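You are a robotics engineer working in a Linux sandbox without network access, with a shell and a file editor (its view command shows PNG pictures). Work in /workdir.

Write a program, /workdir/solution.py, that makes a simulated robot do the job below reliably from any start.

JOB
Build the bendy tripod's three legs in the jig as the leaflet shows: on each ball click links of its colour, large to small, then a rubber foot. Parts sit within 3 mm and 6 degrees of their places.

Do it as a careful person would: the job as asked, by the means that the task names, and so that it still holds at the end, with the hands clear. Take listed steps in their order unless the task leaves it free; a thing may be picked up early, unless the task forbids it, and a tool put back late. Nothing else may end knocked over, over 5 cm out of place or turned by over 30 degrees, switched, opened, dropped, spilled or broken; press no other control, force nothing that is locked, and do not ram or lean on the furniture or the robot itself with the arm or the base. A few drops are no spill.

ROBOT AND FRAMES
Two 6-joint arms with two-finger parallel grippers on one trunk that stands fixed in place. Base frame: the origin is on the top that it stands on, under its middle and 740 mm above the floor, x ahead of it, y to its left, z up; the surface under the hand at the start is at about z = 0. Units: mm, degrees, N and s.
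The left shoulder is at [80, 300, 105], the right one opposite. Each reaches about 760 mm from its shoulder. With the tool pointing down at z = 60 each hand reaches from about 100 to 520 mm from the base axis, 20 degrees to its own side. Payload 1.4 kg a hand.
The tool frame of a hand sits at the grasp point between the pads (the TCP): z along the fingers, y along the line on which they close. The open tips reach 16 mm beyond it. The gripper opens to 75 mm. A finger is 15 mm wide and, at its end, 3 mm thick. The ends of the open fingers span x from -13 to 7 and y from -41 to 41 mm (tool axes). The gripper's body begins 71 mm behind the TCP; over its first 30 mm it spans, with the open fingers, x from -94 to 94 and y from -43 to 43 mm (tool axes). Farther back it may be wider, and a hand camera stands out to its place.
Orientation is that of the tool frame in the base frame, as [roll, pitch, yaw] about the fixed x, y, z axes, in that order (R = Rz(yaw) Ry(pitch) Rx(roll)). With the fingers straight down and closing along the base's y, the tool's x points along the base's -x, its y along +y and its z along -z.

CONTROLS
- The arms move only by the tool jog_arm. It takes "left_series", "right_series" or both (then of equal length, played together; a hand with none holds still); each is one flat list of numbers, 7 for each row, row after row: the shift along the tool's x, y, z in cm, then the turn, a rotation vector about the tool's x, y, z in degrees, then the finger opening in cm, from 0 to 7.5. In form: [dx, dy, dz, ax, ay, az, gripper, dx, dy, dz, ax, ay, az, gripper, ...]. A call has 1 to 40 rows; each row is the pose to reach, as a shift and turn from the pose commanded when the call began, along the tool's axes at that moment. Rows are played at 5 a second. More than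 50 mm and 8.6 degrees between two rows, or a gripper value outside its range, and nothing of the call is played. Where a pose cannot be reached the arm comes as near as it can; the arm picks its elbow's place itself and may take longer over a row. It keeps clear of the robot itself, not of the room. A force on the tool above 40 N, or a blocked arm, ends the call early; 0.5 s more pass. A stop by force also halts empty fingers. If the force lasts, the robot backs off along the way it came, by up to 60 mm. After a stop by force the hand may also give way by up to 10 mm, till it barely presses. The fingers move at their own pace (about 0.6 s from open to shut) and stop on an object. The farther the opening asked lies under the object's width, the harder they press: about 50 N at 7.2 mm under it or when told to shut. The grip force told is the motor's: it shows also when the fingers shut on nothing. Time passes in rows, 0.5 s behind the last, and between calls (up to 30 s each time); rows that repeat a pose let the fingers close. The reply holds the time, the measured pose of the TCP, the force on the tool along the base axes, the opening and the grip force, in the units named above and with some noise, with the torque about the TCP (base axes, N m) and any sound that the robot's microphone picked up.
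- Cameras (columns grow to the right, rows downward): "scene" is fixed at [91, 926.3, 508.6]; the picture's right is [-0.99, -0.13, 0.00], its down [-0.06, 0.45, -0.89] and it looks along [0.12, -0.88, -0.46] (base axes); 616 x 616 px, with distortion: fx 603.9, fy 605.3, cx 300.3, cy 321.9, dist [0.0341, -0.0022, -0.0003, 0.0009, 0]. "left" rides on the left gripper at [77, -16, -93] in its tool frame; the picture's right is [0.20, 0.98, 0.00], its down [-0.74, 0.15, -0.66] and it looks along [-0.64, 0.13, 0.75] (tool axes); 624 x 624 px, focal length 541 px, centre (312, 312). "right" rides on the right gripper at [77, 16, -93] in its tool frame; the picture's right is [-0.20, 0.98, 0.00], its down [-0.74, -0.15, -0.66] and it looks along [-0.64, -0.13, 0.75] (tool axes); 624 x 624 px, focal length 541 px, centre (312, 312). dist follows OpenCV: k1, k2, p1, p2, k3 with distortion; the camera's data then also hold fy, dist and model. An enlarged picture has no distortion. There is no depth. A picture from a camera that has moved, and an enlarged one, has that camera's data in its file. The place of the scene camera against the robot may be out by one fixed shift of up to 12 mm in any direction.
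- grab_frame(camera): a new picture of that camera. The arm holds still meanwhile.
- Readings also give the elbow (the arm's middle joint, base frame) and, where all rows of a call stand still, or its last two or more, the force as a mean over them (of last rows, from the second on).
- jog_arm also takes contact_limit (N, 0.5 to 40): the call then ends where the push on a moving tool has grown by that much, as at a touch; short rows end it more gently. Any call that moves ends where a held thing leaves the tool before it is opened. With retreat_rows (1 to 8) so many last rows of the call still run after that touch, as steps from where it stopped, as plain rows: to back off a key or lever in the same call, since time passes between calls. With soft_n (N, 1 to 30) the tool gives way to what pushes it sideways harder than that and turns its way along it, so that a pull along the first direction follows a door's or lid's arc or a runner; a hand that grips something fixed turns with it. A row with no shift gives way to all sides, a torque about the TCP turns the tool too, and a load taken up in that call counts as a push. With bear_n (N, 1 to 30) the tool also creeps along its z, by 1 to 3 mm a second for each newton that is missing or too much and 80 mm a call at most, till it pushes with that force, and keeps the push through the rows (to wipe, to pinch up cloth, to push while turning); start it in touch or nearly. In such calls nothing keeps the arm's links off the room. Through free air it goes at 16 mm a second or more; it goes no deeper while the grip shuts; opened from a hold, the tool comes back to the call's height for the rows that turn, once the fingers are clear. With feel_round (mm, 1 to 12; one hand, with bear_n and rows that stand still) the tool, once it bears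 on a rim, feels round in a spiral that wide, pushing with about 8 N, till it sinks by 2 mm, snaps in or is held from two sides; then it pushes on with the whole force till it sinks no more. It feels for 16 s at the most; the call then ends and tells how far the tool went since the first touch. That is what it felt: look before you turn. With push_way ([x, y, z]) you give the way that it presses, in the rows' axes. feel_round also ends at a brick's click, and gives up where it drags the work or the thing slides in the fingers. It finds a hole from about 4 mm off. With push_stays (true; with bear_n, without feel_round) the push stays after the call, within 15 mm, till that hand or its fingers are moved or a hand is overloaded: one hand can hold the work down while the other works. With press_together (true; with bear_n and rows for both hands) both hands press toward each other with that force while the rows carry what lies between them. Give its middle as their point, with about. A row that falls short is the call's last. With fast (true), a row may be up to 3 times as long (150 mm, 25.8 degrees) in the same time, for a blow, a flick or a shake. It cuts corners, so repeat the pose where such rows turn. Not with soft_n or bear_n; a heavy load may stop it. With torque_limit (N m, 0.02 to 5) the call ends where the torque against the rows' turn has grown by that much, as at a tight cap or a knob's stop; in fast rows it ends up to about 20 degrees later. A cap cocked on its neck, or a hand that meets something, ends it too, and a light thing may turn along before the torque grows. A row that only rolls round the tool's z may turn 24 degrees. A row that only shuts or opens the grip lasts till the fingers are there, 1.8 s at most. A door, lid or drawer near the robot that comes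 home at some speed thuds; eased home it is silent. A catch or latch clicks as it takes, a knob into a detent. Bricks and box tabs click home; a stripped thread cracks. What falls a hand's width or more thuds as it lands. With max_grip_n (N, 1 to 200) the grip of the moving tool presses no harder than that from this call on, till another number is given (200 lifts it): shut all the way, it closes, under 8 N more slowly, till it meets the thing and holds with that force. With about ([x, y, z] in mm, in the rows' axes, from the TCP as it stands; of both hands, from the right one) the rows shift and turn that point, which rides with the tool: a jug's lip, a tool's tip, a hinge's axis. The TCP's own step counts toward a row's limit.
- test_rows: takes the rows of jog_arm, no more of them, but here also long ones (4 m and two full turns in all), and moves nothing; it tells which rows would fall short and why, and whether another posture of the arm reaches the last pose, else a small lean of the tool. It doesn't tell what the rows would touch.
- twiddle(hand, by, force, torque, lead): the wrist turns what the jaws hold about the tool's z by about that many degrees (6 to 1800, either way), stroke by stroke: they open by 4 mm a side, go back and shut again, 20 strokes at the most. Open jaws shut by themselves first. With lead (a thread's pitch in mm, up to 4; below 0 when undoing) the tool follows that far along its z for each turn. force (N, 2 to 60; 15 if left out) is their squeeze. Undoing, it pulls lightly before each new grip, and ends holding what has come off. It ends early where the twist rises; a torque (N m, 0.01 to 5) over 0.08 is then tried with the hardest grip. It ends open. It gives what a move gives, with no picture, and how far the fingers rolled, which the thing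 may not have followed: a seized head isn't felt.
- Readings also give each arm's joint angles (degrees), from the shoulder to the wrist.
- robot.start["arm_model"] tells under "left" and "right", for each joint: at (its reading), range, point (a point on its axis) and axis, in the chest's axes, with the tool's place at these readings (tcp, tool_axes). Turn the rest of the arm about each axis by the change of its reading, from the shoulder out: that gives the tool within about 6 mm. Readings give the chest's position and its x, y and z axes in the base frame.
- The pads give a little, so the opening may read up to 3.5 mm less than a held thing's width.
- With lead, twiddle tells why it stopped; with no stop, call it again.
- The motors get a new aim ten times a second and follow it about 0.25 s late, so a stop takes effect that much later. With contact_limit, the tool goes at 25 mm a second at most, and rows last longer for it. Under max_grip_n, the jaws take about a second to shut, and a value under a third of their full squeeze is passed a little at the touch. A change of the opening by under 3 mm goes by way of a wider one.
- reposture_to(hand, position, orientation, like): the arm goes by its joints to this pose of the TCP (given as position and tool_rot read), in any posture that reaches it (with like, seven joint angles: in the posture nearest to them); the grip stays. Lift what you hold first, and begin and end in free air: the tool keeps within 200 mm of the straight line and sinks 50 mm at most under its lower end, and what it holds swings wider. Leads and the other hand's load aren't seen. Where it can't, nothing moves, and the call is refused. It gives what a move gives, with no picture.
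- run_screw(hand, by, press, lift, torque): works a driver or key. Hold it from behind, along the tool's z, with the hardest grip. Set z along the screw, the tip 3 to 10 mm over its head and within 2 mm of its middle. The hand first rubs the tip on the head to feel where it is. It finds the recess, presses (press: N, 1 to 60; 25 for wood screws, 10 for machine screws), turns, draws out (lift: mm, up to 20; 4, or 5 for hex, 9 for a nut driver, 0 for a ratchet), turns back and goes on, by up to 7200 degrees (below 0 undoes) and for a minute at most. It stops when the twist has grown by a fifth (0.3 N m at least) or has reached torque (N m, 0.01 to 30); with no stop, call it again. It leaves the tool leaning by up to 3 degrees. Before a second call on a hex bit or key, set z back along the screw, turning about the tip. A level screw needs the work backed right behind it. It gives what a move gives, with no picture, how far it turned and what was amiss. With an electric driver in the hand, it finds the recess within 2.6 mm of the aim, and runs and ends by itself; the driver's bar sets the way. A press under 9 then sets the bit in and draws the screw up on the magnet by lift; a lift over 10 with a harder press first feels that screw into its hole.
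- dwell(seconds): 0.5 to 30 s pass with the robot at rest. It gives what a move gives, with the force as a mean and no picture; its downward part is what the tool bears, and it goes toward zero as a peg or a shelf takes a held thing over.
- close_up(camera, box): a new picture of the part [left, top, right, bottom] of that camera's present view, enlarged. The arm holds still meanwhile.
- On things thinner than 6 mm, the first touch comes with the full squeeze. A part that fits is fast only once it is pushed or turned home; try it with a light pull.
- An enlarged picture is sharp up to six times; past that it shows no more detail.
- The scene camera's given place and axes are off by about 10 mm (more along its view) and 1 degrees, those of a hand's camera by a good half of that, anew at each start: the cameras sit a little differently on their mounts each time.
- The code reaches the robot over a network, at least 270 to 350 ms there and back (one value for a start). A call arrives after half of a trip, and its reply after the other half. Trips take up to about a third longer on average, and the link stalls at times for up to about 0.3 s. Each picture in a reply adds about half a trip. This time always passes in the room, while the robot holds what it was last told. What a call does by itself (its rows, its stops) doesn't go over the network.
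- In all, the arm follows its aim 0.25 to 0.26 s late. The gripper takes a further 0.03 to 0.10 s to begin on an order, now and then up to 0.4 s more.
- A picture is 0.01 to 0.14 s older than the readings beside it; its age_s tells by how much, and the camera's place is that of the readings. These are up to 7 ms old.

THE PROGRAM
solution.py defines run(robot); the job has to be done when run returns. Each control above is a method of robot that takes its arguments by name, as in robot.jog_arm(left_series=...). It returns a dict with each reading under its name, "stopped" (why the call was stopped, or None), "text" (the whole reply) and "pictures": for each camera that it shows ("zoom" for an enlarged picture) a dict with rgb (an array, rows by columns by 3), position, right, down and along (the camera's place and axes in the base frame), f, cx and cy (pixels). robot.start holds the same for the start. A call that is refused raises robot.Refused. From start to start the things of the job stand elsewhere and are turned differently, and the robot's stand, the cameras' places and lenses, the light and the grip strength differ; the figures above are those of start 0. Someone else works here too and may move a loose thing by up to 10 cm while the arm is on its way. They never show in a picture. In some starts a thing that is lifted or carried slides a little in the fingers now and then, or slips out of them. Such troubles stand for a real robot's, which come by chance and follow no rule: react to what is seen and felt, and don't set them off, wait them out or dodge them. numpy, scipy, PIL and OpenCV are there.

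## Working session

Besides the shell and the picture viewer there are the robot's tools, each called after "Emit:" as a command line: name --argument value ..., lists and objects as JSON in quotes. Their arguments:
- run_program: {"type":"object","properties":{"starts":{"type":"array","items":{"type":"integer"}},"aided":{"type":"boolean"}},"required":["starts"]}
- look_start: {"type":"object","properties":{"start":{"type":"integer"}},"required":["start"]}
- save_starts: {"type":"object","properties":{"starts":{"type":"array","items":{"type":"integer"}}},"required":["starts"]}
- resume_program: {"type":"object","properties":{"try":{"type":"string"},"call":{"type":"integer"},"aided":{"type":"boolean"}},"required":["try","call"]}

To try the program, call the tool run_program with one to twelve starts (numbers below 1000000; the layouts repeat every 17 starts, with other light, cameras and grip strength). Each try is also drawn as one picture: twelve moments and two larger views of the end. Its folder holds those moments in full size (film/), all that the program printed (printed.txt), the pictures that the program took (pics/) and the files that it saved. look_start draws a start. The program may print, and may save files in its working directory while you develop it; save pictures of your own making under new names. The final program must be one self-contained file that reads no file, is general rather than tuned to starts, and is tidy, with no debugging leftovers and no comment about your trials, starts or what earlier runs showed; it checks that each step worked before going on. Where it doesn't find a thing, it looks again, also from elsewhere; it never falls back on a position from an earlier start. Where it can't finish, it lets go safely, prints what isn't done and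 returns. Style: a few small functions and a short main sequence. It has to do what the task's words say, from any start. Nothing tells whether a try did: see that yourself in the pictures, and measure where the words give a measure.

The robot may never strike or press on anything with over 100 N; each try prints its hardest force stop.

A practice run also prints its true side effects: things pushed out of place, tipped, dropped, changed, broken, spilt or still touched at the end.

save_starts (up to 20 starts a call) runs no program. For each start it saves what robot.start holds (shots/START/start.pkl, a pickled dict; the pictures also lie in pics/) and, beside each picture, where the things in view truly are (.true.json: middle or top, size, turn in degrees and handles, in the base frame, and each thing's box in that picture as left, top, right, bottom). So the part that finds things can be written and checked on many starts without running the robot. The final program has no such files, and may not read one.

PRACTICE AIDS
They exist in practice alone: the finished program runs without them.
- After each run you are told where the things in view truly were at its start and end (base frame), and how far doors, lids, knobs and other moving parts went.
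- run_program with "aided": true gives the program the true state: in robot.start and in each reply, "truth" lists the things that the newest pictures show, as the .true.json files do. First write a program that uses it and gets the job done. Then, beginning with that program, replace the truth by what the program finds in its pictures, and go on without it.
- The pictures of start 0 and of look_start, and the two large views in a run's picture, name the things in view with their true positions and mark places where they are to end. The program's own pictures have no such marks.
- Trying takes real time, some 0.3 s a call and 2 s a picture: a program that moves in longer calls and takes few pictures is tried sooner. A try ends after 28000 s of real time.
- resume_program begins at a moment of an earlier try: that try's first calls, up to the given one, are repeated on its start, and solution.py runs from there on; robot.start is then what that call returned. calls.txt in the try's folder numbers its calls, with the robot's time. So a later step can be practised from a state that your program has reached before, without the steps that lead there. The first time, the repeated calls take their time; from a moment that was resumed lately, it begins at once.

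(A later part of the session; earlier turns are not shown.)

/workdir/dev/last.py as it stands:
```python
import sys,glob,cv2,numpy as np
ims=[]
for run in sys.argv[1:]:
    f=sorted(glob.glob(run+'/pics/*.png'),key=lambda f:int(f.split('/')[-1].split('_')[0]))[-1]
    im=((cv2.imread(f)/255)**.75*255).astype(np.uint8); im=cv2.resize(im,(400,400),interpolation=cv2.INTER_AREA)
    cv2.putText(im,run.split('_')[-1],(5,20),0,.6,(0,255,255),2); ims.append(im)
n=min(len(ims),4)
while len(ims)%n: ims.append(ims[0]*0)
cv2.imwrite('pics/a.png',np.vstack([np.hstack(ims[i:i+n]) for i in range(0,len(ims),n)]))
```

Emit:
run_program --starts '[135,136,137]' --aided false

```text
start 135: the program ran to its end; ended at 687 s after 445 calls; force stops 0; side effects: none; picture: runs/057_start135/film.png
truly, at the start (base frame, mm): large orange link middle [195.0, 411.0, 27.0], turned -149.0 degrees; medium orange link middle [200.0, -108.0, 25.0], turned -8.0 degrees; small orange link middle [235.0, 240.0, 22.0], turned 169.0 degrees; rubber foot middle [367.0, -112.0, 15.0], turned -123.0 degrees; large teal link middle [376.0, -17.0, 27.0], turned 40.0 degrees; medium teal link middle [524.0, 333.0, 25.0], turned 75.0 degrees; small teal link middle [442.0, -203.0, 22.0], turned 163.0 degrees; rubber foot middle [338.0, 185.0, 15.0], turned -148.0 degrees; large white link middle [420.0, 128.0, 27.0], turned -113.0 degrees; medium white link middle [189.0, 19.0, 25.0], turned 172.0 degrees; small white link middle [391.0, 257.0, 22.0], turned 162.0 degrees; rubber foot middle [489.0, 246.0, 15.0], turned -175.0 degrees; bendy tripod head middle [279.0, 80.0, 46.0], turned -90.0 degrees; leaflet middle [583.0, -7.0, 133.0], turned -87.0 degrees
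truly, at the end (base frame, mm): large orange link middle [310.0, 79.0, 95.0], turned -84.0 degrees; medium orange link middle [310.0, 79.0, 135.0], turned 21.0 degrees; small orange link middle [310.0, 79.0, 170.0], turned 124.0 degrees; rubber foot middle [264.0, 53.0, 197.0], turned -94.0 degrees; medium teal link middle [264.0, 106.0, 135.0], turned 13.0 degrees; small teal link middle [264.0, 106.0, 170.0], turned -139.0 degrees; rubber foot middle [310.0, 79.0, 197.0], turned -166.0 degrees; medium white link middle [264.0, 53.0, 135.0], turned -174.0 degrees; small white link middle [264.0, 53.0, 170.0], turned 119.0 degrees; rubber foot middle [264.0, 106.0, 197.0], turned 164.0 degrees; bendy tripod head middle [279.0, 79.0, 46.0], turned -90.0 degrees
Setback: a part has been moved.
All three legs are built.

start 136: the program ran to its end; ended at 620 s after 437 calls; force stops 0; side effects: none; picture: runs/057_start136/film.png
truly, at the start (base frame, mm): large orange link middle [141.0, 243.0, 27.0], turned -85.0 degrees; medium orange link middle [142.0, 22.0, 25.0], turned 130.0 degrees; small orange link middle [395.0, 198.0, 22.0], turned -169.0 degrees; rubber foot middle [345.0, 2.0, 15.0], turned -6.0 degrees; large teal link middle [336.0, 95.0, 27.0], turned -75.0 degrees; medium teal link middle [343.0, 305.0, 25.0], turned -42.0 degrees; small teal link middle [134.0, -193.0, 22.0], turned -175.0 degrees; large white link middle [424.0, 461.0, 27.0], turned -99.0 degrees; medium white link middle [165.0, 89.0, 25.0], turned -67.0 degrees; small white link middle [308.0, -199.0, 22.0], turned 28.0 degrees; rubber foot middle [170.0, 319.0, 15.0], turned -134.0 degrees; bendy tripod head middle [279.0, 180.0, 46.0], turned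 -90.0 degrees; leaflet middle [581.0, 99.0, 133.0], turned -93.0 degrees
truly, at the end (base frame, mm): large orange link middle [311.0, 180.0, 95.0], turned 66.0 degrees; medium orange link middle [311.0, 180.0, 135.0], turned 178.0 degrees; small orange link middle [311.0, 180.0, 170.0], turned -140.0 degrees; rubber foot middle [311.0, 180.0, 197.0], turned 15.0 degrees; large teal link middle [264.0, 207.0, 95.0], turned -92.0 degrees; medium teal link middle [264.0, 207.0, 135.0], turned -97.0 degrees; small teal link middle [264.0, 207.0, 170.0], turned -81.0 degrees; rubber foot middle [264.0, 153.0, 197.0], turned 29.0 degrees; large white link middle [264.0, 153.0, 95.0], turned -122.0 degrees; medium white link middle [264.0, 153.0, 135.0], turned -2.0 degrees; small white link middle [264.0, 153.0, 170.0], turned 56.0 degrees; rubber foot middle [264.0, 207.0, 197.0], turned 155.0 degrees; bendy tripod head middle [280.0, 180.0, 46.0], turned -90.0 degrees; dive filter middle [322.0, -745.0, 35.0], turned -90.0 degrees; anti-fog insert middle [360.0, -745.0, 26.0], turned -90.0 degrees; filter block middle [344.0, -745.0, 9.0], turned -90.0 degrees
All three legs are built.

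start 137: the program ran to its end; ended at 600 s after 412 calls; force stops 0; side effects: none; picture: runs/057_start137/film.png
truly, at the start (base frame, mm): large orange link middle [320.0, 295.0, 27.0], turned -158.0 degrees; medium orange link middle [341.0, -268.0, 25.0], turned -100.0 degrees; small orange link middle [175.0, -81.0, 22.0], turned -15.0 degrees; large teal link middle [174.0, -389.0, 27.0], turned -66.0 degrees; medium teal link middle [250.0, 79.0, 25.0], turned -116.0 degrees; small teal link middle [183.0, -200.0, 22.0], turned -129.0 degrees; rubber foot middle [200.0, 297.0, 15.0], turned -160.0 degrees; large white link middle [116.0, 35.0, 27.0], turned -31.0 degrees; medium white link middle [386.0, 42.0, 25.0], turned 163.0 degrees; small white link middle [276.0, -160.0, 22.0], turned -116.0 degrees; rubber foot middle [279.0, 154.0, 15.0], turned 170.0 degrees; leaflet middle [557.0, -29.0, 133.0], turned -88.0 degrees; bendy tripod head middle [279.0, -20.0, 46.0], turned -90.0 degrees
truly, at the end (base frame, mm): large orange link middle [310.0, -20.0, 95.0], turned 150.0 degrees; medium orange link middle [310.0, -20.0, 135.0], turned -57.0 degrees; small orange link middle [310.0, -20.0, 170.0], turned -45.0 degrees; rubber foot middle [310.0, -20.0, 197.0], turned -53.0 degrees; large teal link middle [263.0, 7.0, 95.0], turned 114.0 degrees; medium teal link middle [263.0, 7.0, 135.0], turned -100.0 degrees; small teal link middle [263.0, 7.0, 170.0], turned -131.0 degrees; rubber foot middle [263.0, -47.0, 197.0], turned -137.0 degrees; large white link middle [263.0, -47.0, 95.0], turned -69.0 degrees; medium white link middle [263.0, -47.0, 135.0], turned 126.0 degrees; small white link middle [263.0,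 -47.0, 170.0], turned -98.0 degrees; rubber foot middle [263.0, 7.0, 197.0], turned 141.0 degrees; bendy tripod head middle [279.0, -20.0, 46.0], turned -90.0 degrees
All three legs are built.
```

```bash
cd /workdir && export OMP_NUM_THREADS=1; cmp solution.py keep/final3.py && cmp solution.py runs/057_start135/solution.py && echo final in place; python3 dev/last.py runs/057_*; grep -n "#" solution.py | cut -c1-170
```

```text
final in place
26:# Every piece is round: (radius, height) of its body's corners, and of the ball on top.
48:# ---------------------------------------------------------------- geometry
135:# ---------------------------------------------------------------- the arms
140:# Outline of a finger: tool z, x of its back edge, thickness. Its front edge lies at x = 6.
143:# An arm's errors: joint zeros, sag, the camera's shift and turn on its mount, the TCP's shift at the start.
289:                self.jog(np.outer((-3, -6), np.r_[UP, 0, 0, 0]))  # the robot cuts the first move after a loss short
339:# ---------------------------------------------------------------- seeing
342:# For each piece: its fitted pose, the share of its visible outline that lies on edges, the share that is visible.
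648:# ---------------------------------------------------------------- what stands on the table
651:# Each piece as upright posts that enclose it: height of the top, radius.
957:# ---------------------------------------------------------------- planning
961:BEST_TILT = 22                              # lean of the fingers that reaches both the table and the legs well
962:PICK_SLACK, RELEASE_SLACK = 18, 11          # how much wider than a part the fingers open
963:GRIP = np.array([-1., 0., 11.])             # where a part's waist sits between the fingers
964:HOVER = 32                                  # height over its seat at which a part is lined up
965:DRAW = 65                                   # how far a part that lies hemmed in is drawn over the table
966:SELF_RIGHTING = 24                          # a part let go with less lean than this falls onto its base
1214:# ---------------------------------------------------------------- the steps
1216:GOES = 12  # the most goes that one piece is given
1217:# Postures of the left arm in which its camera looks down from high up: opening, base joint angles, other joints.
```

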